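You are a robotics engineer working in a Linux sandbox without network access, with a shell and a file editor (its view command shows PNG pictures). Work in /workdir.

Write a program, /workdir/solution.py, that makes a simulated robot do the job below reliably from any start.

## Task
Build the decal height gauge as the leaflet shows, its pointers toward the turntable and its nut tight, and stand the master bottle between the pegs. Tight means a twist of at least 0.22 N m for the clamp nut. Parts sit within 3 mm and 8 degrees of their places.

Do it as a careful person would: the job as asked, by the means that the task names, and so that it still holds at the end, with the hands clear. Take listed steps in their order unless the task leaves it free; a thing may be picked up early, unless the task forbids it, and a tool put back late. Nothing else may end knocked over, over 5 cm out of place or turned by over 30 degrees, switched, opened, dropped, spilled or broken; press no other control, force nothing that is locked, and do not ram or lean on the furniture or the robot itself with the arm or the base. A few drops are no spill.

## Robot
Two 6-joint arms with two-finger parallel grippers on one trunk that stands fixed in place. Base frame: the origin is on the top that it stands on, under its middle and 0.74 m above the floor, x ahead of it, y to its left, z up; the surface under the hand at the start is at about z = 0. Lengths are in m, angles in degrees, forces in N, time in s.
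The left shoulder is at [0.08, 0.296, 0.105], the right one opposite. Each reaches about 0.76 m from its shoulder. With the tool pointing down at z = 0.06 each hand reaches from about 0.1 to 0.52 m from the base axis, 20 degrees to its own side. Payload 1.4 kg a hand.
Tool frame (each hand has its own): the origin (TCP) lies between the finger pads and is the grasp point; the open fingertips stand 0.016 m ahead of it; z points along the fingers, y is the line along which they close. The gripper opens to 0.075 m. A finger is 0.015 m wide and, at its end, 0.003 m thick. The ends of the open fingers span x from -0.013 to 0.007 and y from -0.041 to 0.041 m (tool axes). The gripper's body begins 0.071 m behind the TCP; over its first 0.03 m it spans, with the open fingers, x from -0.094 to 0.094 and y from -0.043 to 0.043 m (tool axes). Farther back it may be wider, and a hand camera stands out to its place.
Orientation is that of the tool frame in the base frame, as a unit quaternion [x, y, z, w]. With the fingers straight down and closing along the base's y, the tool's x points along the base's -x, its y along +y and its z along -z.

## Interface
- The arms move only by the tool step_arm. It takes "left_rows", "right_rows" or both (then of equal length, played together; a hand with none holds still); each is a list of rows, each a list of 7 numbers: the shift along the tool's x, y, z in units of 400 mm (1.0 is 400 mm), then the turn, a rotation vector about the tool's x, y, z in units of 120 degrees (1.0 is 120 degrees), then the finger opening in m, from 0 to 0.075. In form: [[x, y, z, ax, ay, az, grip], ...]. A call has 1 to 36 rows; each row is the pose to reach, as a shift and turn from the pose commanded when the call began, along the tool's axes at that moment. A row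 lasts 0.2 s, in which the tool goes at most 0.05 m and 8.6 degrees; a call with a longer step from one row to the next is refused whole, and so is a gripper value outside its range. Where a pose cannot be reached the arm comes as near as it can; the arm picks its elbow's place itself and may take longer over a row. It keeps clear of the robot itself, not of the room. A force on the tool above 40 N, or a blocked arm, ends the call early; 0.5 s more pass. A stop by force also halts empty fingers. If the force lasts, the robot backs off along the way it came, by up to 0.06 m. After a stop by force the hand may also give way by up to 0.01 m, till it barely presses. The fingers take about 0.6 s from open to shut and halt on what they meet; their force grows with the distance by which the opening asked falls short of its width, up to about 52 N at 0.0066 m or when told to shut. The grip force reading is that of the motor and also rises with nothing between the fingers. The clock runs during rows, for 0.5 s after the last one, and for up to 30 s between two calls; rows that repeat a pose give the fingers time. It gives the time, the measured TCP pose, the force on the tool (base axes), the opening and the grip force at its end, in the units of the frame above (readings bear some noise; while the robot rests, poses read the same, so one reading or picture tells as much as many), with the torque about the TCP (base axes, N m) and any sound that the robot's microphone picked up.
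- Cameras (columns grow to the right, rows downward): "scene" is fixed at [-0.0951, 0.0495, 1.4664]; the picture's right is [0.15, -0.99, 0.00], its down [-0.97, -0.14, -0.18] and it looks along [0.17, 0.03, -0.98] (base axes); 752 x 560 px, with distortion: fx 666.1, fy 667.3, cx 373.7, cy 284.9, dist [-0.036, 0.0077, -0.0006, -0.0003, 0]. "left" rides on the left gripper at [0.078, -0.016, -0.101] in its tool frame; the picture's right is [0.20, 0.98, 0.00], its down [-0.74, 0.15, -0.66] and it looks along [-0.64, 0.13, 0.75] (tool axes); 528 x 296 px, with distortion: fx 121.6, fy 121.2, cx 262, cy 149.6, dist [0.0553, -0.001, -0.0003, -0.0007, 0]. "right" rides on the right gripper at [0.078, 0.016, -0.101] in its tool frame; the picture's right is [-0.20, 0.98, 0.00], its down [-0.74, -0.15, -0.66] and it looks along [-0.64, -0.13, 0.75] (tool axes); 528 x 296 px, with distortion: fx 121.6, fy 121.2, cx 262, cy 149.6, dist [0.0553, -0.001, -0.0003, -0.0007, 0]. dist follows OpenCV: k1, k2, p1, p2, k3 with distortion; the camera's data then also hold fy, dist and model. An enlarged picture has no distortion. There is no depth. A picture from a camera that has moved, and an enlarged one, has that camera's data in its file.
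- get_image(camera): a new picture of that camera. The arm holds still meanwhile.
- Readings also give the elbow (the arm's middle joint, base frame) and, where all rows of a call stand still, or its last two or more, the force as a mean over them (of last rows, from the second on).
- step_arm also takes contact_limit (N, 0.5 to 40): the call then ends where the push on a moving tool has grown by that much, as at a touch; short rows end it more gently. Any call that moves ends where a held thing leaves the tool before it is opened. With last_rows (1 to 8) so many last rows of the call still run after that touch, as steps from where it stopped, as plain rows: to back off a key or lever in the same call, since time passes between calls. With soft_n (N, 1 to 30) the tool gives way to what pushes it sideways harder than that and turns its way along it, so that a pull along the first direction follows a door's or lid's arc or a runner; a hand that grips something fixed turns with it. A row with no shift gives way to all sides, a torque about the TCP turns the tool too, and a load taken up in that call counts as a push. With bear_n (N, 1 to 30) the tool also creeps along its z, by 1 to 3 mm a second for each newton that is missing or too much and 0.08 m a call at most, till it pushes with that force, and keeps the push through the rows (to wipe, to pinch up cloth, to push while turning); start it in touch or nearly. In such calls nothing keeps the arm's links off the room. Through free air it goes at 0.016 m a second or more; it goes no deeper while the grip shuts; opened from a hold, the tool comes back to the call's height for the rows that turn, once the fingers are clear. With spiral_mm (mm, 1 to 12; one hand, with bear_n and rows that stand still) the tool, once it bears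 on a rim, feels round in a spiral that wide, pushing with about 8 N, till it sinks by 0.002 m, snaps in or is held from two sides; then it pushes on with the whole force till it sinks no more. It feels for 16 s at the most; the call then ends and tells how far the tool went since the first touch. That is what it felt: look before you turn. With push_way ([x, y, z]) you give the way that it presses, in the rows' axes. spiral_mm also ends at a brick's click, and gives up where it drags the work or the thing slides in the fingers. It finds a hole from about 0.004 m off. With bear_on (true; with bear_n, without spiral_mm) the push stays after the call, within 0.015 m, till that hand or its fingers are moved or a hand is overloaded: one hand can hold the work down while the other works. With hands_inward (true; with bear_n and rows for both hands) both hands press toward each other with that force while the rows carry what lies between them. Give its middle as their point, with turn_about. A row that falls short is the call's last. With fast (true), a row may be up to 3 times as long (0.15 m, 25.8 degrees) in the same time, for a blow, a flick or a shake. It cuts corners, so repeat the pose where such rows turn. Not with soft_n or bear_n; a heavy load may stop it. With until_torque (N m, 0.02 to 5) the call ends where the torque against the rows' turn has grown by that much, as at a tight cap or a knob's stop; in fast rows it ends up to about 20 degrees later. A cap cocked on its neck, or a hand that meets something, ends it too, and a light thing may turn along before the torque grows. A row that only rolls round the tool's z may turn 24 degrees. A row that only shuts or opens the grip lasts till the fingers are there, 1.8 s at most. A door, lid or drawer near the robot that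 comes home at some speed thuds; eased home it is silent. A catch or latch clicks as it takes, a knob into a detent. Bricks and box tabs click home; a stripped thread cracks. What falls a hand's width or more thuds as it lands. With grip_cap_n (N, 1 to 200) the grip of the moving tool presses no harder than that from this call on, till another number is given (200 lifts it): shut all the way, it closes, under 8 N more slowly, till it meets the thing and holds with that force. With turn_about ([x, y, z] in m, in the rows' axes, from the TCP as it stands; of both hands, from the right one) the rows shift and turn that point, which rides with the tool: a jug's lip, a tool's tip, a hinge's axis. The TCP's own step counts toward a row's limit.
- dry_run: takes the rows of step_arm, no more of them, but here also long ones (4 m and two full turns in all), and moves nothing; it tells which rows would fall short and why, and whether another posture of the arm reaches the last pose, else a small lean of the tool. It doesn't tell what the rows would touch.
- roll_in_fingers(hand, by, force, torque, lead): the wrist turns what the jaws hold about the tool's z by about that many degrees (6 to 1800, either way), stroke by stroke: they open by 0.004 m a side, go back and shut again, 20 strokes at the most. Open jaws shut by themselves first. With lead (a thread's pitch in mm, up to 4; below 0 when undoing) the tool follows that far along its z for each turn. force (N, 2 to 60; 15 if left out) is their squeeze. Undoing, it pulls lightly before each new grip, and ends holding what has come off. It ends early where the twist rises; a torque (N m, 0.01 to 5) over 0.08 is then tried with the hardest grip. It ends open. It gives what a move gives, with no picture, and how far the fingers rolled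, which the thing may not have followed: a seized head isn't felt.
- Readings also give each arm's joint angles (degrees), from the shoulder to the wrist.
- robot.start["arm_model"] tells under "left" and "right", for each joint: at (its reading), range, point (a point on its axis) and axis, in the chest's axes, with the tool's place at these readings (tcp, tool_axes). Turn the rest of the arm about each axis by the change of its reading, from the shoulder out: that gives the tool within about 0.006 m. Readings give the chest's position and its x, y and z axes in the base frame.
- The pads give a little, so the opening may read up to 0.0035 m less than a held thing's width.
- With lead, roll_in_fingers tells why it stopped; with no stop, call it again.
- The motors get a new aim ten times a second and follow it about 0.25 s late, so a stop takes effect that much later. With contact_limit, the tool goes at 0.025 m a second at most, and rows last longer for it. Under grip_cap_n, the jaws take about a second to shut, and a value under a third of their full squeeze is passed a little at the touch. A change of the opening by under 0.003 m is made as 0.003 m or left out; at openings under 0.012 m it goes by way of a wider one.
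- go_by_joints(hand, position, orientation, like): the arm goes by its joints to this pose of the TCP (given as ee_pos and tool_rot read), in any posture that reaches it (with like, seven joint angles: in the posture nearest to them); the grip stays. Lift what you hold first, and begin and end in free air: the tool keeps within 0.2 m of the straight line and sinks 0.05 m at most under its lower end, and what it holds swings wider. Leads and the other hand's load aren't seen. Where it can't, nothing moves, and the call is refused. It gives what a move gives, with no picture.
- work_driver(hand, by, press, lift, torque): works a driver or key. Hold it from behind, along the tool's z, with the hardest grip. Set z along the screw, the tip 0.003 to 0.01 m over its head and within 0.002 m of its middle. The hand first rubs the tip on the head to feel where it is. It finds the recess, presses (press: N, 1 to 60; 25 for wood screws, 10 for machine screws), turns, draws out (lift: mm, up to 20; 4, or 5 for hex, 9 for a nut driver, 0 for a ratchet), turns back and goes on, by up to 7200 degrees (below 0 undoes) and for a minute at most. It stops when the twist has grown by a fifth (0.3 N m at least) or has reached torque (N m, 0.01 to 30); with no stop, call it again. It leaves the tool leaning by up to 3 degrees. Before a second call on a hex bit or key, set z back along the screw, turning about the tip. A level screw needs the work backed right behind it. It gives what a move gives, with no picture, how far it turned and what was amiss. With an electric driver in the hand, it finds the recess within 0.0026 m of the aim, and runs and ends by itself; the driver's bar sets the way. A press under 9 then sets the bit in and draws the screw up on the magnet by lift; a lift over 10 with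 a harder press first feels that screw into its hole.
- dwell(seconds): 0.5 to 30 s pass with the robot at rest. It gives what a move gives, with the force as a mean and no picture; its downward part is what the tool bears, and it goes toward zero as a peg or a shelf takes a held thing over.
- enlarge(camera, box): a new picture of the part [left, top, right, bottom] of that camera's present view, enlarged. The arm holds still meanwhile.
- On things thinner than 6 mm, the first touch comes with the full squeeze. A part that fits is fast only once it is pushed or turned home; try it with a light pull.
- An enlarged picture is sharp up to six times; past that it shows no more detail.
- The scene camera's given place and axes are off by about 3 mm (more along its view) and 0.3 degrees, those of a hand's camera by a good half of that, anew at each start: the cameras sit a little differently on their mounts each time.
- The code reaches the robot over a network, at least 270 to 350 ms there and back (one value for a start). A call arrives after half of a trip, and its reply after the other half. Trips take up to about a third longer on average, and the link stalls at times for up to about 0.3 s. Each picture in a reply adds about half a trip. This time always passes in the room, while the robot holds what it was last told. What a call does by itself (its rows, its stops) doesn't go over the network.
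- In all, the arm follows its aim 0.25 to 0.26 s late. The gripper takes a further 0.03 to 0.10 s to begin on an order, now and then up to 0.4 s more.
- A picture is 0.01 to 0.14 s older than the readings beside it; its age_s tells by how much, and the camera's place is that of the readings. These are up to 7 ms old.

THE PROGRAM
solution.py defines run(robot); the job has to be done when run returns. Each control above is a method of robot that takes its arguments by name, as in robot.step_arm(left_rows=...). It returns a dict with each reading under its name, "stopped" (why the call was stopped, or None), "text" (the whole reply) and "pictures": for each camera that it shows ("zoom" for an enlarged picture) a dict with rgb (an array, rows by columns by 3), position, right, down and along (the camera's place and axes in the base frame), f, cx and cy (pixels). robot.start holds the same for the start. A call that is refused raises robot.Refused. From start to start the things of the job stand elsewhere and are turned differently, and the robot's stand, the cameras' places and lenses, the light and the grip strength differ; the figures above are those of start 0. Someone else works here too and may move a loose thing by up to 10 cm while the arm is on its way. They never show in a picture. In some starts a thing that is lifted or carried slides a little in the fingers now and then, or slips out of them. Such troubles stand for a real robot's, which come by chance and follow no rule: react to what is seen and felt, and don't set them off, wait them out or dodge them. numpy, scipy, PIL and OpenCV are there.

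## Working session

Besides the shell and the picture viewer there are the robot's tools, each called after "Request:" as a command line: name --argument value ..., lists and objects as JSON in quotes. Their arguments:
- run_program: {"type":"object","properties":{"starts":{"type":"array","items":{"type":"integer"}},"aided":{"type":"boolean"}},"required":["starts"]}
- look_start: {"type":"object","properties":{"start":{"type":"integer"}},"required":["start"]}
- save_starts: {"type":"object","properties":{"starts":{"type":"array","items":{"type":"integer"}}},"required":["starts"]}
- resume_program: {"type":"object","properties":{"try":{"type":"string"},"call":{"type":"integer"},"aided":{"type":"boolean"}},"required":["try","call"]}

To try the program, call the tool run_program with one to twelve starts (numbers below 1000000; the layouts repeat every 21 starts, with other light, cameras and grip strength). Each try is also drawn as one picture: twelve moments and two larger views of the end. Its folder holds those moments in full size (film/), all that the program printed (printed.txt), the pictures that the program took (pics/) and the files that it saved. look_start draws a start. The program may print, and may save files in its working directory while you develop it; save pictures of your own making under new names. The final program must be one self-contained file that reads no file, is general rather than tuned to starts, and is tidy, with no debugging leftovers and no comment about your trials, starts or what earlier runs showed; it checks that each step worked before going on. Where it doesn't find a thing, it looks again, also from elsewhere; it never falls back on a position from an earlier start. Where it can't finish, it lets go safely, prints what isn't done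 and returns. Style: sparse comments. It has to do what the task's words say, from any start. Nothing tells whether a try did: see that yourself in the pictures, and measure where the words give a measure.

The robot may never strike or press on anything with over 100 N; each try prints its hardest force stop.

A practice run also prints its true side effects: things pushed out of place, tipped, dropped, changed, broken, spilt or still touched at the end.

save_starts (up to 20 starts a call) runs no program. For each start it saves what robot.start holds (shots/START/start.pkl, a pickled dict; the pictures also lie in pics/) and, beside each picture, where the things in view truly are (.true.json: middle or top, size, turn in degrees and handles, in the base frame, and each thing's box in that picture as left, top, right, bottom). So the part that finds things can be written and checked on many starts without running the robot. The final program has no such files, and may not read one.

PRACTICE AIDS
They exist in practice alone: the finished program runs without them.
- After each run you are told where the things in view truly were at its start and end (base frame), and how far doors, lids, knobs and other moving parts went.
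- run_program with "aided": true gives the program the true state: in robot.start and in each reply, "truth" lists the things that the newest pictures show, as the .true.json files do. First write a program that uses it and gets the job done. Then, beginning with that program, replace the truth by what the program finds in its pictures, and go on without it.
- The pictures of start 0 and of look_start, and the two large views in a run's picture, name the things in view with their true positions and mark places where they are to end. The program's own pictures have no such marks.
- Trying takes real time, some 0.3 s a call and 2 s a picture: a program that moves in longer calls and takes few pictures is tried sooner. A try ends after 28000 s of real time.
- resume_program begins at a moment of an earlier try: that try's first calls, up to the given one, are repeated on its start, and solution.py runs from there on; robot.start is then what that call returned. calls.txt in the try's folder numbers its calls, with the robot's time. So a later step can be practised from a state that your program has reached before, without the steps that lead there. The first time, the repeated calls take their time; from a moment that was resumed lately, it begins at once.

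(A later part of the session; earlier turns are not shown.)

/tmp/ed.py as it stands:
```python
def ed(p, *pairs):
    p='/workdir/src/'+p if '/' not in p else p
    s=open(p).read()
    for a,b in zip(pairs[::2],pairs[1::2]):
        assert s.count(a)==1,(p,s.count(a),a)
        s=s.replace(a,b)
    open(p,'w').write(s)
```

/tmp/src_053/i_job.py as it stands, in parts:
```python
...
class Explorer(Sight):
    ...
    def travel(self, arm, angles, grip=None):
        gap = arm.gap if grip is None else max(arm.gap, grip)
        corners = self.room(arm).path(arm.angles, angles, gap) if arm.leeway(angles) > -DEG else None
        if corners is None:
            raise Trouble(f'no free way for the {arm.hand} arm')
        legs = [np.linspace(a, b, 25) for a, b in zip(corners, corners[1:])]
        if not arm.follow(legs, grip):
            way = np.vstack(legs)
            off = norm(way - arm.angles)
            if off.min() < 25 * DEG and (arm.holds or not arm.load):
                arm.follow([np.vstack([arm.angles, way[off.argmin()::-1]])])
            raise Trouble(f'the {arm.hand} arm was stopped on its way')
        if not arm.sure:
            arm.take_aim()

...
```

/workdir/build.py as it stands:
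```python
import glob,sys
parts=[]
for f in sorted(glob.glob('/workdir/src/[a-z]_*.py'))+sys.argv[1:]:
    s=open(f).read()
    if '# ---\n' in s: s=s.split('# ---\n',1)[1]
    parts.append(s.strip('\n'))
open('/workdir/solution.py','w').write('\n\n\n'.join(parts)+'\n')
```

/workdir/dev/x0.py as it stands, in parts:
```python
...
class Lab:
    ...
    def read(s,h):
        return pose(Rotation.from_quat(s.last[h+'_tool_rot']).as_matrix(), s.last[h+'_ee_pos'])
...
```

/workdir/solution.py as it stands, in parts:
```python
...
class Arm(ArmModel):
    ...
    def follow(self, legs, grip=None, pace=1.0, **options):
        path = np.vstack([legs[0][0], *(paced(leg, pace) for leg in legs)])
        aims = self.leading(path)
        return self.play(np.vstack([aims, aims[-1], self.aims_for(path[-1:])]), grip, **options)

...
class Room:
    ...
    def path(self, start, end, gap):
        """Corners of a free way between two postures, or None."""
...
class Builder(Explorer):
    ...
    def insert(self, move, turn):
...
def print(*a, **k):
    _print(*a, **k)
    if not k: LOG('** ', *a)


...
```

Request:
run_program --starts '[2044,2047,2049,3010,3013,3015,3021,3023]' --aided true

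```text
start 2044: the program crashed; ended at 351 s after 195 calls; force stops 0; side effects: none; picture: runs/054_start2044/film.png
truly, at the start (base frame, m): bronze bush middle [0.1, 0.157, 0.011], turned 96.0 degrees; thrust bearing middle [0.13, 0.009, 0.006], turned 124.0 degrees; turntable cross middle [0.265, 0.054, 0.007], turned -167.0 degrees; centring peg middle [0.384, 0.238, 0.014], turned 14.0 degrees; centring peg middle [0.38, 0.158, 0.017], turned -90.0 degrees; centring peg middle [0.38, 0.113, 0.017], turned -90.0 degrees; centring peg middle [0.38, 0.068, 0.017], turned -90.0 degrees; square column middle [0.435, -0.212, 0.103], turned 124.0 degrees; yellow spacer middle [0.128, -0.145, 0.008], turned -106.0 degrees; yellow pointer middle [0.27, -0.408, 0.006], turned 166.0 degrees; green spacer middle [0.351, -0.514, 0.014], turned 23.0 degrees; green pointer middle [0.261, -0.549, 0.006], turned 162.0 degrees; orange spacer middle [0.464, -0.485, 0.023], turned -12.0 degrees; orange pointer middle [0.33, -0.319, 0.006], turned 172.0 degrees; purple spacer middle [0.422, -0.103, 0.01], turned -130.0 degrees; purple pointer middle [0.241, -0.478, 0.006], turned 169.0 degrees
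truly, at the end (base frame, m): bronze bush middle [0.1, 0.157, 0.011], turned 96.0 degrees; thrust bearing middle [0.13, 0.009, 0.006], turned 124.0 degrees; turntable cross middle [0.265, 0.054, 0.007], turned -167.0 degrees; centring peg middle [0.384, 0.238, 0.014], turned 14.0 degrees; centring peg middle [0.38, 0.158, 0.017], turned -90.0 degrees; centring peg middle [0.38, 0.113, 0.017], turned -90.0 degrees; centring peg middle [0.38, 0.068, 0.017], turned -90.0 degrees; square column middle [0.435, -0.212, 0.103], turned 124.0 degrees; yellow spacer middle [0.128, -0.145, 0.008], turned -106.0 degrees; yellow pointer middle [0.27, -0.408, 0.006], turned 166.0 degrees; green spacer middle [0.351, -0.514, 0.014], turned 23.0 degrees; green pointer middle [0.261, -0.549, 0.006], turned 162.0 degrees; orange spacer middle [0.464, -0.485, 0.023], turned -12.0 degrees; orange pointer middle [0.33, -0.319, 0.006], turned 172.0 degrees; purple spacer middle [0.422, -0.103, 0.01], turned -130.0 degrees; purple pointer middle [0.241, -0.478, 0.006], turned 169.0 degrees
round 0 stands True after 1
round 1 stands True after 1
DONE
Traceback (most recent call last):
  File "solution.py", line 2866, in run
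    raise SystemError('end of a development run')
SystemError: end of a development run

start 2047: the program crashed; ended at 350 s after 201 calls; force stops 0; side effects: none; picture: runs/054_start2047/film.png
truly, at the start (base frame, m): bronze bush middle [0.702, 0.286, 0.011], turned -4.0 degrees; thrust bearing middle [0.718, 0.213, 0.006], turned 130.0 degrees; turntable cross middle [0.604, 0.48, 0.007], turned -156.0 degrees; centring peg middle [0.768, 0.401, 0.014], turned 169.0 degrees; centring peg middle [0.663, 0.338, 0.017], turned -135.0 degrees; centring peg middle [0.631, 0.306, 0.017], turned -135.0 degrees; centring peg middle [0.599, 0.274, 0.017], turned -135.0 degrees; square column middle [0.48, 0.423, 0.01], turned 35.0 degrees; yellow spacer middle [0.207, 0.206, 0.008], turned 148.0 degrees; yellow pointer middle [0.164, 0.019, 0.006], turned 133.0 degrees; green spacer middle [0.476, 0.033, 0.014], turned 32.0 degrees; green pointer middle [0.182, -0.175, 0.006], turned 152.0 degrees; orange spacer middle [0.083, -0.063, 0.023], turned 31.0 degrees; orange pointer middle [0.249, 0.013, 0.006], turned 146.0 degrees; purple spacer middle [0.041, -0.092, 0.01], turned 34.0 degrees; purple pointer middle [0.137, -0.035, 0.006], turned 121.0 degrees
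truly, at the end (base frame, m): bronze bush middle [0.702, 0.286, 0.011], turned -4.0 degrees; thrust bearing middle [0.718, 0.213, 0.006], turned 130.0 degrees; turntable cross middle [0.604, 0.48, 0.007], turned -156.0 degrees; centring peg middle [0.768, 0.401, 0.014], turned 169.0 degrees; centring peg middle [0.663, 0.338, 0.017], turned -135.0 degrees; centring peg middle [0.631, 0.306, 0.017], turned -135.0 degrees; centring peg middle [0.599, 0.274, 0.017], turned -135.0 degrees; square column middle [0.48, 0.423, 0.01], turned 35.0 degrees; yellow spacer middle [0.207, 0.206, 0.008], turned 148.0 degrees; yellow pointer middle [0.164, 0.019, 0.006], turned 133.0 degrees; green spacer middle [0.476, 0.033, 0.014], turned 32.0 degrees; green pointer middle [0.182, -0.175, 0.006], turned 152.0 degrees; orange spacer middle [0.083, -0.063, 0.023], turned 31.0 degrees; orange pointer middle [0.249, 0.013, 0.006], turned 146.0 degrees; purple spacer middle [0.041, -0.092, 0.01], turned 34.0 degrees; purple pointer middle [0.137, -0.035, 0.006], turned 121.0 degrees
round 0 stands True after 1
Defeat('no place to topple')
Traceback (most recent call last):
  File "solution.py", line 2866, in run
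    raise SystemError('end of a development run')
SystemError: end of a development run

start 2049: the program crashed; ended at 456 s after 284 calls; force stops 0; side effects: none; picture: runs/054_start2049/film.png
truly, at the start (base frame, m): bronze bush middle [0.469, -0.25, 0.011], turned -8.0 degrees; thrust bearing middle [0.287, 0.013, 0.006], turned -89.0 degrees; turntable cross middle [0.158, -0.007, 0.007], turned 178.0 degrees; centring peg middle [0.38, 0.158, 0.017], turned -90.0 degrees; centring peg middle [0.38, 0.113, 0.017], turned -90.0 degrees; centring peg middle [0.38, 0.068, 0.017], turned -90.0 degrees; square column middle [0.163, -0.195, 0.103], turned 85.0 degrees; yellow spacer middle [0.055, -0.479, 0.008], turned -21.0 degrees; yellow pointer middle [0.29, -0.397, 0.006], turned -173.0 degrees; green spacer middle [0.428, -0.158, 0.014], turned -66.0 degrees; green pointer middle [0.264, -0.555, 0.006], turned 174.0 degrees; orange spacer middle [0.486, -0.538, 0.023], turned 70.0 degrees; orange pointer middle [0.325, -0.334, 0.006], turned -177.0 degrees; purple spacer middle [0.2, -0.318, 0.01], turned 124.0 degrees; purple pointer middle [0.45, -0.435, 0.006], turned 6.0 degrees; thick washer middle [0.098, -0.541, 0.005], turned 17.0 degrees
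truly, at the end (base frame, m): bronze bush middle [0.469, -0.25, 0.011], turned -8.0 degrees; thrust bearing middle [0.287, 0.013, 0.006], turned -89.0 degrees; turntable cross middle [0.158, -0.007, 0.007], turned 178.0 degrees; centring peg middle [0.25, 0.317, 0.014], turned -167.0 degrees; centring peg middle [0.38, 0.158, 0.017], turned -90.0 degrees; centring peg middle [0.38, 0.113, 0.017], turned -90.0 degrees; centring peg middle [0.38, 0.068, 0.017], turned -90.0 degrees; square column middle [0.163, -0.195, 0.103], turned 85.0 degrees; yellow spacer middle [0.055, -0.479, 0.008], turned -21.0 degrees; yellow pointer middle [0.29, -0.397, 0.006], turned -173.0 degrees; green spacer middle [0.428, -0.158, 0.014], turned -66.0 degrees; green pointer middle [0.264, -0.555, 0.006], turned 174.0 degrees; orange spacer middle [0.486, -0.538, 0.023], turned 70.0 degrees; orange pointer middle [0.325, -0.334, 0.006], turned -177.0 degrees; purple spacer middle [0.2, -0.318, 0.01], turned 124.0 degrees; purple pointer middle [0.45, -0.435, 0.006], turned 6.0 degrees
round 0 stands True after 1
round 1 stands True after 1
DONE
Traceback (most recent call last):
  File "solution.py", line 2866, in run
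    raise SystemError('end of a development run')
SystemError: end of a development run

start 3010: the program crashed; ended at 301 s after 143 calls; force stops 0; side effects: none; picture: runs/054_start3010/film.png
truly, at the start (base frame, m): bronze bush middle [0.1, 0.157, 0.011], turned 96.0 degrees; thrust bearing middle [0.13, 0.009, 0.006], turned 124.0 degrees; turntable cross middle [0.265, 0.054, 0.007], turned -167.0 degrees; centring peg middle [0.384, 0.238, 0.014], turned 14.0 degrees; centring peg middle [0.38, 0.158, 0.017], turned -90.0 degrees; centring peg middle [0.38, 0.113, 0.017], turned -90.0 degrees; centring peg middle [0.38, 0.068, 0.017], turned -90.0 degrees; square column middle [0.435, -0.212, 0.103], turned 124.0 degrees; yellow spacer middle [0.128, -0.145, 0.008], turned -106.0 degrees; yellow pointer middle [0.27, -0.408, 0.006], turned 166.0 degrees; green spacer middle [0.351, -0.514, 0.014], turned 23.0 degrees; green pointer middle [0.261, -0.549, 0.006], turned 162.0 degrees; orange spacer middle [0.464, -0.485, 0.023], turned -12.0 degrees; orange pointer middle [0.33, -0.319, 0.006], turned 172.0 degrees; purple spacer middle [0.422, -0.103, 0.01], turned -130.0 degrees; purple pointer middle [0.241, -0.478, 0.006], turned 169.0 degrees
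truly, at the end (base frame, m): bronze bush middle [0.1, 0.157, 0.011], turned 96.0 degrees; thrust bearing middle [0.13, 0.009, 0.006], turned 124.0 degrees; turntable cross middle [0.265, 0.054, 0.007], turned -167.0 degrees; centring peg middle [0.384, 0.238, 0.014], turned 14.0 degrees; centring peg middle [0.38, 0.158, 0.017], turned -90.0 degrees; centring peg middle [0.38, 0.113, 0.017], turned -90.0 degrees; centring peg middle [0.38, 0.068, 0.017], turned -90.0 degrees; square column middle [0.435, -0.212, 0.103], turned 124.0 degrees; yellow spacer middle [0.128, -0.145, 0.008], turned -106.0 degrees; yellow pointer middle [0.27, -0.408, 0.006], turned 166.0 degrees; green spacer middle [0.351, -0.514, 0.014], turned 23.0 degrees; green pointer middle [0.261, -0.549, 0.006], turned 162.0 degrees; orange spacer middle [0.464, -0.485, 0.023], turned -12.0 degrees; orange pointer middle [0.33, -0.319, 0.006], turned 172.0 degrees; purple spacer middle [0.422, -0.103, 0.01], turned -130.0 degrees; purple pointer middle [0.241, -0.478, 0.006], turned 169.0 degrees
round 0 stands True after 1
Defeat('no place to topple')
Traceback (most recent call last):
  File "solution.py", line 2866, in run
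    raise SystemError('end of a development run')
SystemError: end of a development run

start 3013: the program crashed; ended at 388 s after 228 calls; force stops 0; side effects: none; picture: runs/054_start3013/film.png
truly, at the start (base frame, m): bronze bush middle [0.702, 0.286, 0.011], turned -4.0 degrees; thrust bearing middle [0.718, 0.213, 0.006], turned 130.0 degrees; turntable cross middle [0.604, 0.48, 0.007], turned -156.0 degrees; centring peg middle [0.768, 0.401, 0.014], turned 169.0 degrees; centring peg middle [0.663, 0.338, 0.017], turned -135.0 degrees; centring peg middle [0.631, 0.306, 0.017], turned -135.0 degrees; centring peg middle [0.599, 0.274, 0.017], turned -135.0 degrees; square column middle [0.48, 0.423, 0.01], turned 35.0 degrees; yellow pointer middle [0.164, 0.019, 0.006], turned 133.0 degrees; green spacer middle [0.476, 0.033, 0.014], turned 32.0 degrees; green pointer middle [0.182, -0.175, 0.006], turned 152.0 degrees; orange spacer middle [0.083, -0.063, 0.023], turned 31.0 degrees; orange pointer middle [0.249, 0.013, 0.006], turned 146.0 degrees; purple spacer middle [0.041, -0.092, 0.01], turned 34.0 degrees; purple pointer middle [0.137, -0.035, 0.006], turned 121.0 degrees; thick washer middle [0.422, -0.047, 0.005], turned -172.0 degrees
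truly, at the end (base frame, m): bronze bush middle [0.702, 0.286, 0.011], turned -4.0 degrees; thrust bearing middle [0.718, 0.213, 0.006], turned 130.0 degrees; turntable cross middle [0.604, 0.48, 0.007], turned -156.0 degrees; centring peg middle [0.768, 0.401, 0.014], turned 169.0 degrees; centring peg middle [0.663, 0.338, 0.017], turned -135.0 degrees; centring peg middle [0.631, 0.306, 0.017], turned -135.0 degrees; centring peg middle [0.599, 0.274, 0.017], turned -135.0 degrees; square column middle [0.48, 0.423, 0.01], turned 35.0 degrees; yellow spacer middle [0.207, 0.206, 0.008], turned 148.0 degrees; yellow pointer middle [0.164, 0.019, 0.006], turned 133.0 degrees; green spacer middle [0.476, 0.033, 0.014], turned 32.0 degrees; green pointer middle [0.182, -0.175, 0.006], turned 152.0 degrees; orange spacer middle [0.083, -0.063, 0.023], turned 31.0 degrees; orange pointer middle [0.249, 0.013, 0.006], turned 146.0 degrees; purple spacer middle [0.041, -0.092, 0.01], turned 34.0 degrees; purple pointer middle [0.137, -0.035, 0.006], turned 121.0 degrees
round 0 stands True after 1
round 1 stands True after 1
DONE
Traceback (most recent call last):
  File "solution.py", line 2866, in run
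    raise SystemError('end of a development run')
SystemError: end of a development run

start 3015: the program crashed; ended at 330 s after 184 calls; force stops 0; side effects: none; picture: runs/054_start3015/film.png
truly, at the start (base frame, m): bronze bush middle [0.469, -0.25, 0.011], turned -8.0 degrees; thrust bearing middle [0.287, 0.013, 0.006], turned -89.0 degrees; turntable cross middle [0.158, -0.007, 0.007], turned 178.0 degrees; centring peg middle [0.25, 0.317, 0.014], turned -167.0 degrees; centring peg middle [0.38, 0.158, 0.017], turned -90.0 degrees; centring peg middle [0.38, 0.113, 0.017], turned -90.0 degrees; centring peg middle [0.38, 0.068, 0.017], turned -90.0 degrees; square column middle [0.163, -0.195, 0.103], turned 85.0 degrees; yellow spacer middle [0.055, -0.479, 0.008], turned -21.0 degrees; yellow pointer middle [0.29, -0.397, 0.006], turned -173.0 degrees; green spacer middle [0.428, -0.158, 0.014], turned -66.0 degrees; green pointer middle [0.264, -0.555, 0.006], turned 174.0 degrees; orange spacer middle [0.486, -0.538, 0.023], turned 70.0 degrees; orange pointer middle [0.325, -0.334, 0.006], turned -177.0 degrees; purple spacer middle [0.2, -0.318, 0.01], turned 124.0 degrees; purple pointer middle [0.45, -0.435, 0.006], turned 6.0 degrees
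truly, at the end (base frame, m): bronze bush middle [0.469, -0.25, 0.011], turned -8.0 degrees; thrust bearing middle [0.287, 0.013, 0.006], turned -89.0 degrees; turntable cross middle [0.158, -0.007, 0.007], turned 178.0 degrees; centring peg middle [0.25, 0.317, 0.014], turned -167.0 degrees; centring peg middle [0.38, 0.158, 0.017], turned -90.0 degrees; centring peg middle [0.38, 0.113, 0.017], turned -90.0 degrees; centring peg middle [0.38, 0.068, 0.017], turned -90.0 degrees; square column middle [0.163, -0.195, 0.103], turned 85.0 degrees; yellow spacer middle [0.055, -0.479, 0.008], turned -21.0 degrees; yellow pointer middle [0.29, -0.397, 0.006], turned -173.0 degrees; green spacer middle [0.428, -0.158, 0.014], turned -66.0 degrees; orange spacer middle [0.486, -0.538, 0.023], turned 70.0 degrees; orange pointer middle [0.325, -0.334, 0.006], turned -177.0 degrees; purple spacer middle [0.2, -0.318, 0.01], turned 124.0 degrees; purple pointer middle [0.45, -0.435, 0.006], turned 6.0 degrees; thick washer middle [0.098, -0.541, 0.005], turned 17.0 degrees
round 0 stands True after 1
round 1 stands True after 2
DONE
Traceback (most recent call last):
  File "solution.py", line 2866, in run
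    raise SystemError('end of a development run')
SystemError: end of a development run

start 3021: the program crashed; ended at 407 s after 212 calls; force stops 0; side effects: none; picture: runs/054_start3021/film.png
truly, at the start (base frame, m): bronze bush middle [0.034, -0.076, 0.011], turned 30.0 degrees; thrust bearing middle [0.208, 0.092, 0.006], turned 36.0 degrees; turntable cross middle [-0.193, 0.019, 0.007], turned 153.0 degrees; centring peg middle [-0.016, 0.2, 0.017], turned -45.0 degrees; centring peg middle [0.016, 0.168, 0.017], turned -45.0 degrees; centring peg middle [0.048, 0.136, 0.017], turned -45.0 degrees; centring peg middle [0.08, 0.104, 0.017], turned -45.0 degrees; square column middle [0.429, -0.116, 0.103], turned 111.0 degrees; yellow spacer middle [0.225, -0.338, 0.008], turned -159.0 degrees; yellow pointer middle [0.349, -0.304, 0.006], turned -116.0 degrees; green spacer middle [0.55, -0.246, 0.014], turned -19.0 degrees; green pointer middle [0.506, -0.345, 0.006], turned 158.0 degrees; orange spacer middle [0.363, -0.481, 0.023], turned -118.0 degrees; orange pointer middle [0.315, -0.229, 0.006], turned -142.0 degrees; purple spacer middle [0.182, -0.312, 0.01], turned -65.0 degrees; purple pointer middle [0.408, -0.334, 0.006], turned 43.0 degrees
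truly, at the end (base frame, m): bronze bush middle [0.034, -0.076, 0.011], turned 30.0 degrees; thrust bearing middle [0.208, 0.092, 0.006], turned 36.0 degrees; turntable cross middle [-0.193, 0.019, 0.007], turned 153.0 degrees; centring peg middle [-0.016, 0.2, 0.017], turned -45.0 degrees; centring peg middle [0.016, 0.168, 0.017], turned -45.0 degrees; centring peg middle [0.048, 0.136, 0.017], turned -45.0 degrees; centring peg middle [0.08, 0.104, 0.017], turned -45.0 degrees; square column middle [0.429, -0.116, 0.103], turned 111.0 degrees; yellow pointer middle [0.349, -0.304, 0.006], turned -116.0 degrees; green spacer middle [0.575, -0.209, 0.014], turned -155.0 degrees; green pointer middle [0.538, -0.269, 0.006], turned -33.0 degrees; orange spacer middle [0.547, -0.207, 0.013], turned 15.0 degrees; orange pointer middle [0.315, -0.229, 0.006], turned -142.0 degrees; purple spacer middle [0.182, -0.312, 0.01], turned -65.0 degrees; purple pointer middle [0.408, -0.334, 0.006], turned 43.0 degrees; thick washer middle [0.135, -0.433, 0.005], turned 85.0 degrees
round 0 stands True after 1
round 1 stands True after 1
DONE
Traceback (most recent call last):
  File "solution.py", line 2866, in run
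    raise SystemError('end of a development run')
SystemError: end of a development run

start 3023: the program crashed; ended at 369 s after 209 calls; force stops 0; side effects: none; picture: runs/054_start3023/film.png
truly, at the start (base frame, m): thrust bearing middle [0.685, 0.197, 0.006], turned 98.0 degrees; turntable cross middle [0.548, 0.446, 0.007], turned -57.0 degrees; centring peg middle [0.701, 0.478, 0.014], turned -11.0 degrees; centring peg middle [0.663, 0.338, 0.017], turned -135.0 degrees; centring peg middle [0.631, 0.306, 0.017], turned -135.0 degrees; centring peg middle [0.531, 0.213, 0.007], turned 114.0 degrees; square column middle [0.504, 0.206, 0.103], turned -138.0 degrees; yellow spacer middle [0.243, -0.206, 0.008], turned -94.0 degrees; yellow pointer middle [0.145, 0.034, 0.006], turned 142.0 degrees; green spacer middle [-0.016, -0.084, 0.014], turned -48.0 degrees; green pointer middle [0.165, -0.169, 0.006], turned 115.0 degrees; orange spacer middle [0.176, 0.118, 0.023], turned 41.0 degrees; orange pointer middle [0.243, 0.035, 0.006], turned 112.0 degrees; purple spacer middle [0.011, 0.149, 0.01], turned 45.0 degrees; purple pointer middle [0.197, -0.102, 0.006], turned 117.0 degrees; thick washer middle [0.33, -0.137, 0.005], turned 78.0 degrees
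truly, at the end (base frame, m): bronze bush middle [0.246, 0.267, 0.011], turned -3.0 degrees; thrust bearing middle [0.685, 0.197, 0.006], turned 98.0 degrees; turntable cross middle [0.548, 0.446, 0.007], turned -57.0 degrees; centring peg middle [0.701, 0.478, 0.014], turned -11.0 degrees; centring peg middle [0.663, 0.338, 0.017], turned -135.0 degrees; centring peg middle [0.631, 0.306, 0.017], turned -135.0 degrees; centring peg middle [0.531, 0.213, 0.007], turned 114.0 degrees; square column middle [0.504, 0.206, 0.103], turned -138.0 degrees; yellow spacer middle [0.243, -0.206, 0.008], turned -94.0 degrees; yellow pointer middle [0.145, 0.034, 0.006], turned 142.0 degrees; green spacer middle [-0.016, -0.084, 0.014], turned -48.0 degrees; green pointer middle [0.165, -0.169, 0.006], turned 115.0 degrees; orange spacer middle [0.176, 0.118, 0.023], turned 41.0 degrees; orange pointer middle [0.243, 0.035, 0.006], turned 112.0 degrees; purple spacer middle [0.011, 0.149, 0.01], turned 45.0 degrees; purple pointer middle [0.197, -0.102, 0.006], turned 117.0 degrees
round 0 stands True after 1
Defeat('no place to topple')
Traceback (most recent call last):
  File "solution.py", line 2866, in run
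    raise SystemError('end of a development run')
SystemError: end of a development run
```

```bash
cd /workdir; python build.py; for r in runs/054_*; do echo "#### $r"; grep -E "BT |heave|topple|\*\*|!!|grip ->|   gap|pull |found bottle" $r/log.txt | cut -c1-190; done
```

```text
#### runs/054_start2044
   9    0.0     found bottle [463.5  27.5  -0. ] up 1.0 score 0.74
  98  153.7 == topple at [341.8 335.4] -38.20460680020865 7461
 108  185.2   BT fell believed [341.8 335.4 103.7] up 1.00 TRUE None
 109  185.2     found bottle [365.3 317.2  33.1] up 0.1 score 0.80
 113  185.2  heave left cost 1.1 z0 [ 30.7   1.5 -95.2] y0 [60.7 76.7 20.8] z1 [ 87.5 -23.6 -42.3]
 116  185.2   BT before believed [445.8 251.8  38.9] up 0.06 TRUE None
 124  213.2    grip -> gap 34.4 10.5
 127  230.2    gap 33.6
 130  230.2   BT held believed [444.9 252.   39. ] up 0.06 TRUE None
 131  233.4    grip -> gap 64.8 0.0
 135  235.9   BT after believed [362.9 318.9 103.3] up 1.00 TRUE None
 136  235.9     found bottle [360.7 321.6   0. ] up 1.0 score 0.78
 141  235.9   BT END believed [360.7 321.3 103.7] up 1.00 TRUE None
 141  235.9 **  round 0 stands True after 1
 151  266.1 == topple at [488.2 265.6] -86.36891808171113 43
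 161  291.9   BT fell believed [488.2 265.6 103.7] up 1.00 TRUE None
 162  291.9     found bottle [490.6 242.7  33.1] up 0.1 score 0.83
 166  291.9  heave left cost 1.8 z0 [ 40.7  -5.2 -91.2] y0 [91.3  3.7 40.6] z1 [ 45.8 -61.4 -64.3]
 169  291.9   BT before believed [492.1 139.6  38.7] up 0.06 TRUE None
 177  320.1    grip -> gap 33.6 8.7
 180  336.9    gap 33.6
 183  336.9   BT held believed [492.5 139.7  38.5] up 0.06 TRUE None
 184  340.0    grip -> gap 64.8 0.0
 188  342.3   BT after believed [491.2 244.9 103.7] up 1.00 TRUE None
 189  342.3     found bottle [488.9 251.5  -0. ] up 1.0 score 0.76
 194  342.3   BT END believed [488.8 251.4 103.7] up 1.00 TRUE None
 194  342.3 **  round 1 stands True after 1
 194  342.3 **  DONE
#### runs/054_start2047
   9    0.0     found bottle [584.3 185.   -0. ] up 1.0 score 0.75
 127  180.9 == topple at [268.  533.1] -48.87608807447992 3682
 137  211.7   BT fell believed [268.  533.1 103.7] up 1.00 TRUE None
 150  223.6     found bottle [279.7 536.1  33.5] up 0.1 score 0.87
 153  235.1  heave left cost 1.9 z0 [ -4.7  52.5 -84.9] y0 [57.7 70.9 40.6] z1 [ 76.4  -6.  -64.3]
 156  235.1   BT before believed [358.1 468.8  38.9] up 0.05 TRUE None
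 164  260.2    grip -> gap 34.3 6.7
 167  277.0    gap 33.5
 170  277.0   BT held believed [358.1 468.7  39.6] up 0.06 TRUE None
 171  279.8    grip -> gap 64.7 0.1
 175  282.2   BT after believed [277.6 537.5 103.6] up 1.00 TRUE None
 176  282.2     found bottle [274.6 539.4  -0. ] up 1.0 score 0.60
 181  282.2   BT END believed [274.8 539.3 103.6] up 1.00 TRUE None
 181  282.2 **  round 0 stands True after 1
    self.topple(); self.save('fallen')
  File "solution.py", line 2702, in topple
    else: raise Defeat('no place to topple')
<run_path>.Defeat: no place to topple
 192  315.1 **  Defeat('no place to topple')
#### runs/054_start2049
   9    0.0     found bottle [465.5 -78.9  -0. ] up 1.0 score 0.71
 138  203.9 == topple at [480.5 235.2] -52.27605207718578 165
 148  229.2   BT fell believed [480.5 235.2 103.7] up 1.00 TRUE None
 161  244.1     found bottle [495.1 206.7  33.6] up 0.1 score 0.74
 202  289.7  heave left cost 2.4 z0 [ 66.8   3.9 -74.3] y0 [62.3 51.7 58.7] z1 [ 94.5 -27.6 -17.4]
 205  289.7   BT before believed [558.  124.7  38.6] up 0.05 TRUE None
 213  315.2    grip -> gap 34.3 5.9
 216  332.6    gap 33.8
 219  332.6   BT held believed [554.2 125.1  39.5] up 0.05 TRUE None
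 220  335.7    grip -> gap 64.8 0.1
 224  338.2   BT after believed [488.9 208.3 104.1] up 1.00 TRUE None
 225  338.2     found bottle [489.3 205.7  -0. ] up 1.0 score 0.69
 230  338.2   BT END believed [489.3 205.7 103.6] up 1.00 TRUE None
 230  338.2 **  round 0 stands True after 1
 240  368.6 == topple at [511.9 247.3] -92.21389059956955 1562
 250  394.6   BT fell believed [511.9 247.3 103.7] up 1.00 TRUE None
 251  394.6     found bottle [508.  218.9  33.6] up 0.0 score 0.71
 255  394.6  heave left cost 1.8 z0 [ 39.2 -23.5 -89. ] y0 [91.4 -1.5 40.6] z1 [ 50.4 -75.3 -42.3]
 258  394.6   BT before believed [504.1 115.6  38.9] up 0.05 TRUE None
 266  423.7    grip -> gap 34.0 6.1
 269  440.8    gap 33.8
 272  440.8   BT held believed [504.2 115.7  39. ] up 0.06 TRUE None
 273  444.0    grip -> gap 64.8 0.0
 277  446.2   BT after believed [509.2 221.6 102.9] up 1.00 TRUE None
 278  446.2     found bottle [517.7 217.2   0. ] up 1.0 score 0.66
 283  446.2   BT END believed [517.6 217.1 103.7] up 1.00 TRUE None
 283  446.2 **  round 1 stands True after 1
 283  446.2 **  DONE
#### runs/054_start3010
   9    0.0     found bottle [457.3  33.9  -0. ] up 1.0 score 0.71
  79  134.9 == topple at [  40.  -569.5] -16.210228536171254 275
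  89  164.9   BT fell believed [  40.  -569.5  103.7] up 1.00 TRUE ([0.16, -0.606, 0.04], 87)
  90  164.9     found bottle [  62.8 -574.2   33.7] up 0.0 score 0.68
  94  164.9  heave right cost 1.8 z0 [-24.5 -34.3 -90.7] y0 [ 29.5  86.5 -40.6] z1 [ 34.  -46.2 -81.9]
  95  164.9   BT before believed [ 161.7 -605.8   38.9] up 0.05 TRUE ([0.16, -0.606, 0.04], 87)
 103  191.5    grip -> gap 33.9 10.3
 106  208.2    gap 33.6
 109  208.2   BT held believed [ 161.8 -605.6   40.2] up 0.05 TRUE None
 110  211.4    grip -> gap 64.8 0.0
 114  213.7   BT after believed [  61.  -573.4  104.3] up 1.00 TRUE None
 116  213.7     found bottle [  54.6 -566.8   -0. ] up 1.0 score 0.83
 121  213.7   BT END believed [  54.6 -567.   103.6] up 1.00 TRUE None
 121  213.7 **  round 0 stands True after 1
    self.topple(); self.save('fallen')
  File "solution.py", line 2702, in topple
    else: raise Defeat('no place to topple')
<run_path>.Defeat: no place to topple
 132  246.8 **  Defeat('no place to topple')
#### runs/054_start3013
   9    0.0     found bottle [589.9 174.5  -0. ] up 1.0 score 0.79
 108  159.4 == topple at [255.3 481. ] -34.1400477064567 2236
 118  187.3   BT fell believed [255.3 481.  103.7] up 1.00 TRUE None
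 119  187.3     found bottle [278.9 486.4  33.7] up 0.0 score 0.78
 123  187.3  heave left cost 1.4 z0 [ 12.4  17.3 -97.7] y0 [38.2 90.  20.8] z1 [ 76.6   0.6 -64.3]
 126  187.3   BT before believed [373.2 445.1  38.9] up 0.05 TRUE None
 134  213.8    grip -> gap 34.3 6.3
 137  230.3    gap 33.5
 140  230.3   BT held believed [373.3 445.3  39.4] up 0.05 TRUE None
 141  233.0    grip -> gap 64.7 0.0
 145  235.4   BT after believed [276.6 487.6 104.1] up 1.00 TRUE None
 158  247.7     found bottle [272.6 488.1  -0. ] up 1.0 score 0.73
 161  247.7   BT END believed [272.6 488.1 103.6] up 1.00 TRUE None
 161  247.7 **  round 0 stands True after 1
 172  282.0 == topple at [332.2 450.5] -43.08851768279679 469
 182  307.2   BT fell believed [332.2 450.5 103.7] up 1.00 TRUE None
 196  321.0     found bottle [354.8 433.4  33.6] up 0.0 score 0.85
 199  331.4  heave left cost 1.4 z0 [ 30.    1.6 -95.4] y0 [61.9 75.8 20.8] z1 [ 80.2 -42.3 -42.3]
 202  331.4   BT before believed [434.2 367.   38.9] up 0.05 TRUE None
 210  357.7    grip -> gap 34.3 6.7
 213  374.2    gap 33.5
 216  374.2   BT held believed [434.3 366.9  39.1] up 0.06 TRUE None
 217  376.9    grip -> gap 64.7 0.0
 221  379.7   BT after believed [353.  435.1 103. ] up 1.00 TRUE None
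 222  379.7     found bottle [358.6 433.6  -0. ] up 1.0 score 0.71
 227  379.7   BT END believed [358.6 433.6 103.6] up 1.00 TRUE None
 227  379.7 **  round 1 stands True after 1
 227  379.7 **  DONE
#### runs/054_start3015
   9    0.0     found bottle [463.7 -72.6   0. ] up 1.0 score 0.68
  79  133.2 == topple at [489.2  73.9] 57.66616557596323 52
  89  158.1   BT fell believed [489.2  73.9 103.7] up 1.00 TRUE None
  90  158.1     found bottle [498.   81.   33.7] up 0.0 score 0.74
  94  158.1  heave left cost 1.8 z0 [ 53.5   7.1 -84.2] y0 [-71.4  57.  -40.6] z1 [ 94.4  28.1 -17.4]
  97  158.1   BT before believed [560.6 163.2  38.9] up 0.05 TRUE None
 105  184.8    grip -> gap 33.8 5.6
 108  201.7    gap 33.8
 109  201.7   BT held believed [565.5 157.4  39.4] up 0.04 TRUE ([0.508, 0.072, 0.104], 2)
 110  203.6    grip -> gap 64.8 0.1
 112  205.8   BT after believed [500.9  74.1 104.4] up 1.00 TRUE ([0.511, 0.072, 0.104], 0)
 113  205.8     found bottle [508.2  74.8  -0. ] up 1.0 score 0.69
 116  205.8   BT END believed [508.1  74.8 103.6] up 1.00 TRUE ([0.511, 0.072, 0.104], 0)
 116  205.8 **  round 0 stands True after 1
 127  237.5 == topple at [411.9 343.1] -42.491027647446266 1247
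 137  263.6   BT fell believed [411.9 343.1 103.7] up 1.00 TRUE None
 138  263.6     found bottle [432.1 323.3  33.2] up 0.1 score 0.77
 142  263.6  heave left cost 1.2 z0 [ 43.1  -8.6 -89.8] y0 [58.8 78.2 20.8] z1 [ 95.7 -23.3 -17.4]
 145  263.6   BT before believed [514.2 260.4  38.7] up 0.06 TRUE None
 151  272.8   BT after believed [506.8 250.7  39.6] up 0.05 TRUE None
 155  272.8  heave left cost 1.1 z0 [ 42.1  -8.9 -90.3] y0 [60.7 76.7 20.8] z1 [ 95.2 -25.3 -17.4]
 158  272.8   BT before believed [506.7 251.4  39.7] up 0.05 TRUE None
 166  297.9    grip -> gap 34.4 6.1
 169  315.0    gap 33.8
 172  315.0   BT held believed [506.7 251.3  39.8] up 0.05 TRUE None
 173  317.8    grip -> gap 64.8 0.1
 177  320.0   BT after believed [424.3 317.3 103.6] up 1.00 TRUE None
 178  320.0     found bottle [427.5 313.4   0. ] up 1.0 score 0.73
 183  320.0   BT END believed [427.5 313.4 103.7] up 1.00 TRUE None
 183  320.0 **  round 1 stands True after 2
 183  320.0 **  DONE
#### runs/054_start3021
   9    0.0     found bottle [297.  -21.6   0. ] up 1.0 score 0.78
  78  138.4 == topple at [ 260.1 -585.9] 44.22176965632001 9786
  88  178.6   BT fell believed [ 260.1 -585.9  103.7] up 1.00 TRUE None
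  89  178.6     found bottle [ 295.5 -569.5   33.6] up 0.0 score 0.69
 127  222.0  heave right cost 2.3 z0 [-11.3 -75.2 -64.9] y0 [-55.4  59.  -58.7] z1 [ 57.3  -2.9 -81.9]
 130  222.0   BT before believed [ 367.8 -496.3   39.1] up 0.05 TRUE None
 138  244.5    grip -> gap 34.2 12.2
 141  261.4    gap 33.8
 142  261.4   BT held believed [ 358.6 -487.7   38.5] up 0.05 TRUE ([0.291, -0.567, 0.104], 1)
 143  263.5    grip -> gap 64.6 0.1
 145  265.8   BT after believed [ 286.  -564.4  102.9] up 1.00 TRUE ([0.291, -0.569, 0.104], 0)
 147  265.8     found bottle [ 285.8 -569.5   -0. ] up 1.0 score 0.82
 150  265.8   BT END believed [ 285.7 -569.3  103.6] up 1.00 TRUE ([0.291, -0.569, 0.104], 0)
 150  265.8 **  round 0 stands True after 1
 161  298.3 == topple at [ 283.8 -569.7] 44.98748615738718 366
 171  324.1   BT fell believed [ 283.8 -569.7  103.7] up 1.00 TRUE None
 172  324.1     found bottle [ 305.9 -553.1   33.7] up 0.0 score 0.68
 176  324.1  heave right cost 1.9 z0 [ -4.9 -53.  -84.7] y0 [-58.3  70.3 -40.6] z1 [ 76.3   6.5 -64.3]
 179  324.1   BT before believed [ 384.1 -485.6   38.8] up 0.05 TRUE None
 187  352.7    grip -> gap 33.9 5.7
 190  369.6    gap 33.8
 191  369.6   BT held believed [ 383.8 -485.4   39.8] up 0.05 TRUE ([0.309, -0.558, 0.104], 1)
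 192  371.8    grip -> gap 64.6 0.0
 194  374.2   BT after believed [ 303.8 -554.6  104.1] up 1.00 TRUE ([0.308, -0.56, 0.104], 0)
 207  387.5     found bottle [ 303.  -560.5   -0. ] up 1.0 score 0.70
 210  387.5   BT END believed [ 303.  -560.5  103.6] up 1.00 TRUE None
 210  387.5 **  round 1 stands True after 1
 210  387.5 **  DONE
#### runs/054_start3023
   9    0.0     found bottle [542.4 133.1  -0. ] up 1.0 score 0.63
 136  203.3 == topple at [354.2 452.5] 55.76255158561778 153
 146  230.9   BT fell believed [354.2 452.5 103.7] up 1.00 TRUE None
 159  243.6     found bottle [368.1 474.4  33.5] up 0.1 score 0.78
 162  255.5  heave left cost 1.1 z0 [ 39.1  18.9 -90.1] y0 [-77.   60.3 -20.8] z1 [ 86.5  47.1 -17.4]
 165  255.5   BT before believed [430.9 556.7  38.7] up 0.05 TRUE None
 173  278.8    grip -> gap 34.4 6.9
 176  296.2    gap 33.7
 179  296.2   BT held believed [430.5 556.6  39.4] up 0.05 TRUE None
 180  299.4    grip -> gap 64.8 0.1
 184  301.8   BT after believed [366.3 473.  104.6] up 1.00 TRUE None
 185  301.8     found bottle [360.7 467.8   0. ] up 1.0 score 0.75
 190  301.8   BT END believed [360.9 467.8 103.7] up 1.00 TRUE None
 190  301.8 **  round 0 stands True after 1
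    self.topple(); self.save('fallen')
  File "solution.py", line 2702, in topple
    else: raise Defeat('no place to topple')
<run_path>.Defeat: no place to topple
 200  331.8 **  Defeat('no place to topple')
```

```bash
cd /workdir && python - <<'EOF'
import sys
sys.path.insert(0,'/tmp')
from ed import ed
ed('i_job.py', """        if not arm.follow(legs, grip):
""", """        if not arm.follow(legs, grip, 0.4 if arm.load is self.things['bottle'] else 1.0):
""")
EOF
python build.py && python - <<'EOF'
import ast, builtins, sys
sys.dont_write_bytecode=True
sys.path.insert(0,'/workdir')
import solution
src=open('/workdir/solution.py').read()
print(len(src.splitlines()), [n for n in ('pickle','open(','SHORT','LOG','truth','topple') if n in src])
import symtable
def walk(t):
    for s in t.get_symbols():
        if s.is_global() and s.is_referenced() and not hasattr(solution,s.get_name()) and not hasattr(builtins,s.get_name()): print('undefined',t.get_name(),s.get_name())
    for c in t.get_children(): walk(c)
walk(symtable.symtable(src,'s','exec'))
EOF
diff /tmp/solution_053.py solution.py; rm -rf __pycache__; cp -r src /tmp/src_055; cp solution.py /tmp/solution_055.py
```

```text
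2619 []
undefined top z
undefined top x0
undefined top x1
undefined top y0
undefined top y1
undefined top side
undefined top colour
undefined top part
undefined top k
undefined top y
undefined top x
undefined top pitch
1508a1509
> Heave = namedtuple('Heave', 'cost arm tools end angles')
1513a1515
> CAP_GAP, RUN_UP = 0.05, shift(z=-0.035)
1702a1705,1736
>     def heave(self, room, room_after):
>         """A way to right the fallen bottle: its cap goes up about its foot and swivels between the fingers."""
>         arm, rest, shares = room.arm, self.source.at(0), np.linspace(0, 1, 41)
>         foot = shift(*rest[:2, 3]) @ spin(math.atan2(rest[1, 2], rest[0, 2])) @ shift(0.03 * np.minimum(2 * shares, 1))
>         bottles = foot @ spin(math.acos(rest[2, 2]) * (1 - shares), 1) @ shift(-0.032)
>         tilts = np.array([0, 20, 35, 50, 65, 80, 90, 100, 110, 118, 126])
>         holds = np.reshape(np.meshgrid(np.arange(0, 360, 12), np.union1d(tilts, -tilts)), (2, -1)).T * DEG
> 
>         def tools(T, holds):
>             return T @ shift(z=0.197) @ aimed(*holds.T) @ shift(*-PAD)
> 
>         def rate(room, T):
>             angles, costs = arm.solve(T), np.full(len(T), math.inf)
>             fit = np.flatnonzero((arm.leeway(angles).min(1) > 2.5 * DEG) & (np.abs(angles[..., 4]) < 70 * DEG).all(1))
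>             if len(fit):
>                 postures = angles[fit].reshape(-1, 6)
>                 cost = np.where(room.gaps(postures, CAP_GAP, None, True) > MM, room.unease(postures), math.inf)
>                 costs[fit] = cost.reshape(len(fit), -1).max(1)
>             return costs
> 
>         first, last = (rate(space, tools(T, holds)[:, None] @ [np.eye(4), RUN_UP])
>                        for space, T in ((room, bottles[0]), (room_after, bottles[-1])))
>         change = holds - holds[:, None]
>         change[..., 0] = wrap(change[..., 0])
>         costs = first[:, None] + np.where(np.abs(holds[:, 1]) < 85 * DEG, last, math.inf) + np.square(change) @ [4, 0.5]
>         costs += 3 * np.square(np.sin(holds[:, :1]))
>         for start, end in np.transpose(np.unravel_index(np.argsort(costs, None)[:60], costs.shape)):
>             path = tools(bottles, holds[start] + shares[:, None] * change[start, end])
>             if costs[start, end] < 25 and rate(room_after, path[None, ::2])[0] < 12:
>                 return Heave(costs[start, end], arm, inv(rest) @ path, inv(rest) @ bottles[-1], arm.solve(path[::10]))
>         return NO_MOVE
> 
1705,1706c1739,1741
<         best = self.move_toward(target, False)
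<         if best.cost > 10 and not self.source.depth:
---
>         fallen = self.thing.name == 'bottle' and not stands(self.source.at(0))
>         best = cheapest(map(self.heave, self.rooms, self.rooms_after)) if fallen else self.move_toward(target, False)
>         if best.cost > 10 and not (fallen or self.source.depth):
1741c1776
<         if not arm.follow(legs, grip):
---
>         if not arm.follow(legs, grip, 0.4 if arm.load is self.things['bottle'] else 1.0):
2098a2134,2164
>     def set_upright(self, bottle, heave):
>         """Rights the fallen bottle by its cap, which is held so lightly that it swivels."""
>         arm = heave.arm
> 
>         def tools():
>             return bottle.pose @ heave.tools @ inv(arm.fingers.local)
> 
>         self.travel(arm, arm.solve(tools()[0] @ RUN_UP), CAP_GAP)
>         if not self.still_there(arm, bottle, apply(tools()[0], PAD)):
>             return
>         arm.exit, arm.span = tools()[0] @ RUN_UP, bottle.kind.grips[0].width
>         arm.glide(tools()[0] @ shift(z=-0.02))
>         self.look(arm, [bottle], apply(tools()[0], PAD), 0.1)
>         path, T = tools(), bottle.pose
>         angles = arm.solve(shift(z=np.linspace(0, HOVER, len(path))) @ path)
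>         if arm.leeway(angles).min() < 0 or not all(arm.glide(path[0], 0.02, free=False) for attempt in range(2)):
>             raise Trouble('the hand does not get to the cap of the fallen bottle')
>         try:
>             arm.set_grip(0.0, grip_cap_n=8)
>             arm.payload = 0.8 * bottle.kind.weight
>             if not (arm.holds and arm.slide(angles, 14) and arm.holds):
>                 raise Trouble('the fallen bottle did not come up')
>             arm.payload, T = 0.3 * bottle.kind.weight, T @ heave.end
>             arm.glide(path[-1], 0.02, free=False)
>         finally:
>             arm.set_grip(CAP_GAP + 0.015, grip_cap_n=200)
>             arm.payload, arm.exit = 0.0, arm.pose @ RUN_UP
>             self.settle(bottle, T, 30)
>             bottle.misses = 1
>         self.leave(arm)
> 
2377,2378c2443,2444
<         arm, pulls = step.arm, isinstance(step, Pull)
<         postures = [step.angles] if pulls else np.linspace(step.pick.angles, step.place.angles, 4)
---
>         arm = step.arm
>         postures = np.linspace(step.pick.angles, step.place.angles, 4) if isinstance(step, Move) else np.atleast_2d(step.angles)
2381c2447
<         if pulls:
---
>         if isinstance(step, Pull):
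2383c2449,2451
<         if self.pick(part, step):
---
>         if isinstance(step, Heave):
>             self.set_upright(part, step)
>         elif self.pick(part, step):
```

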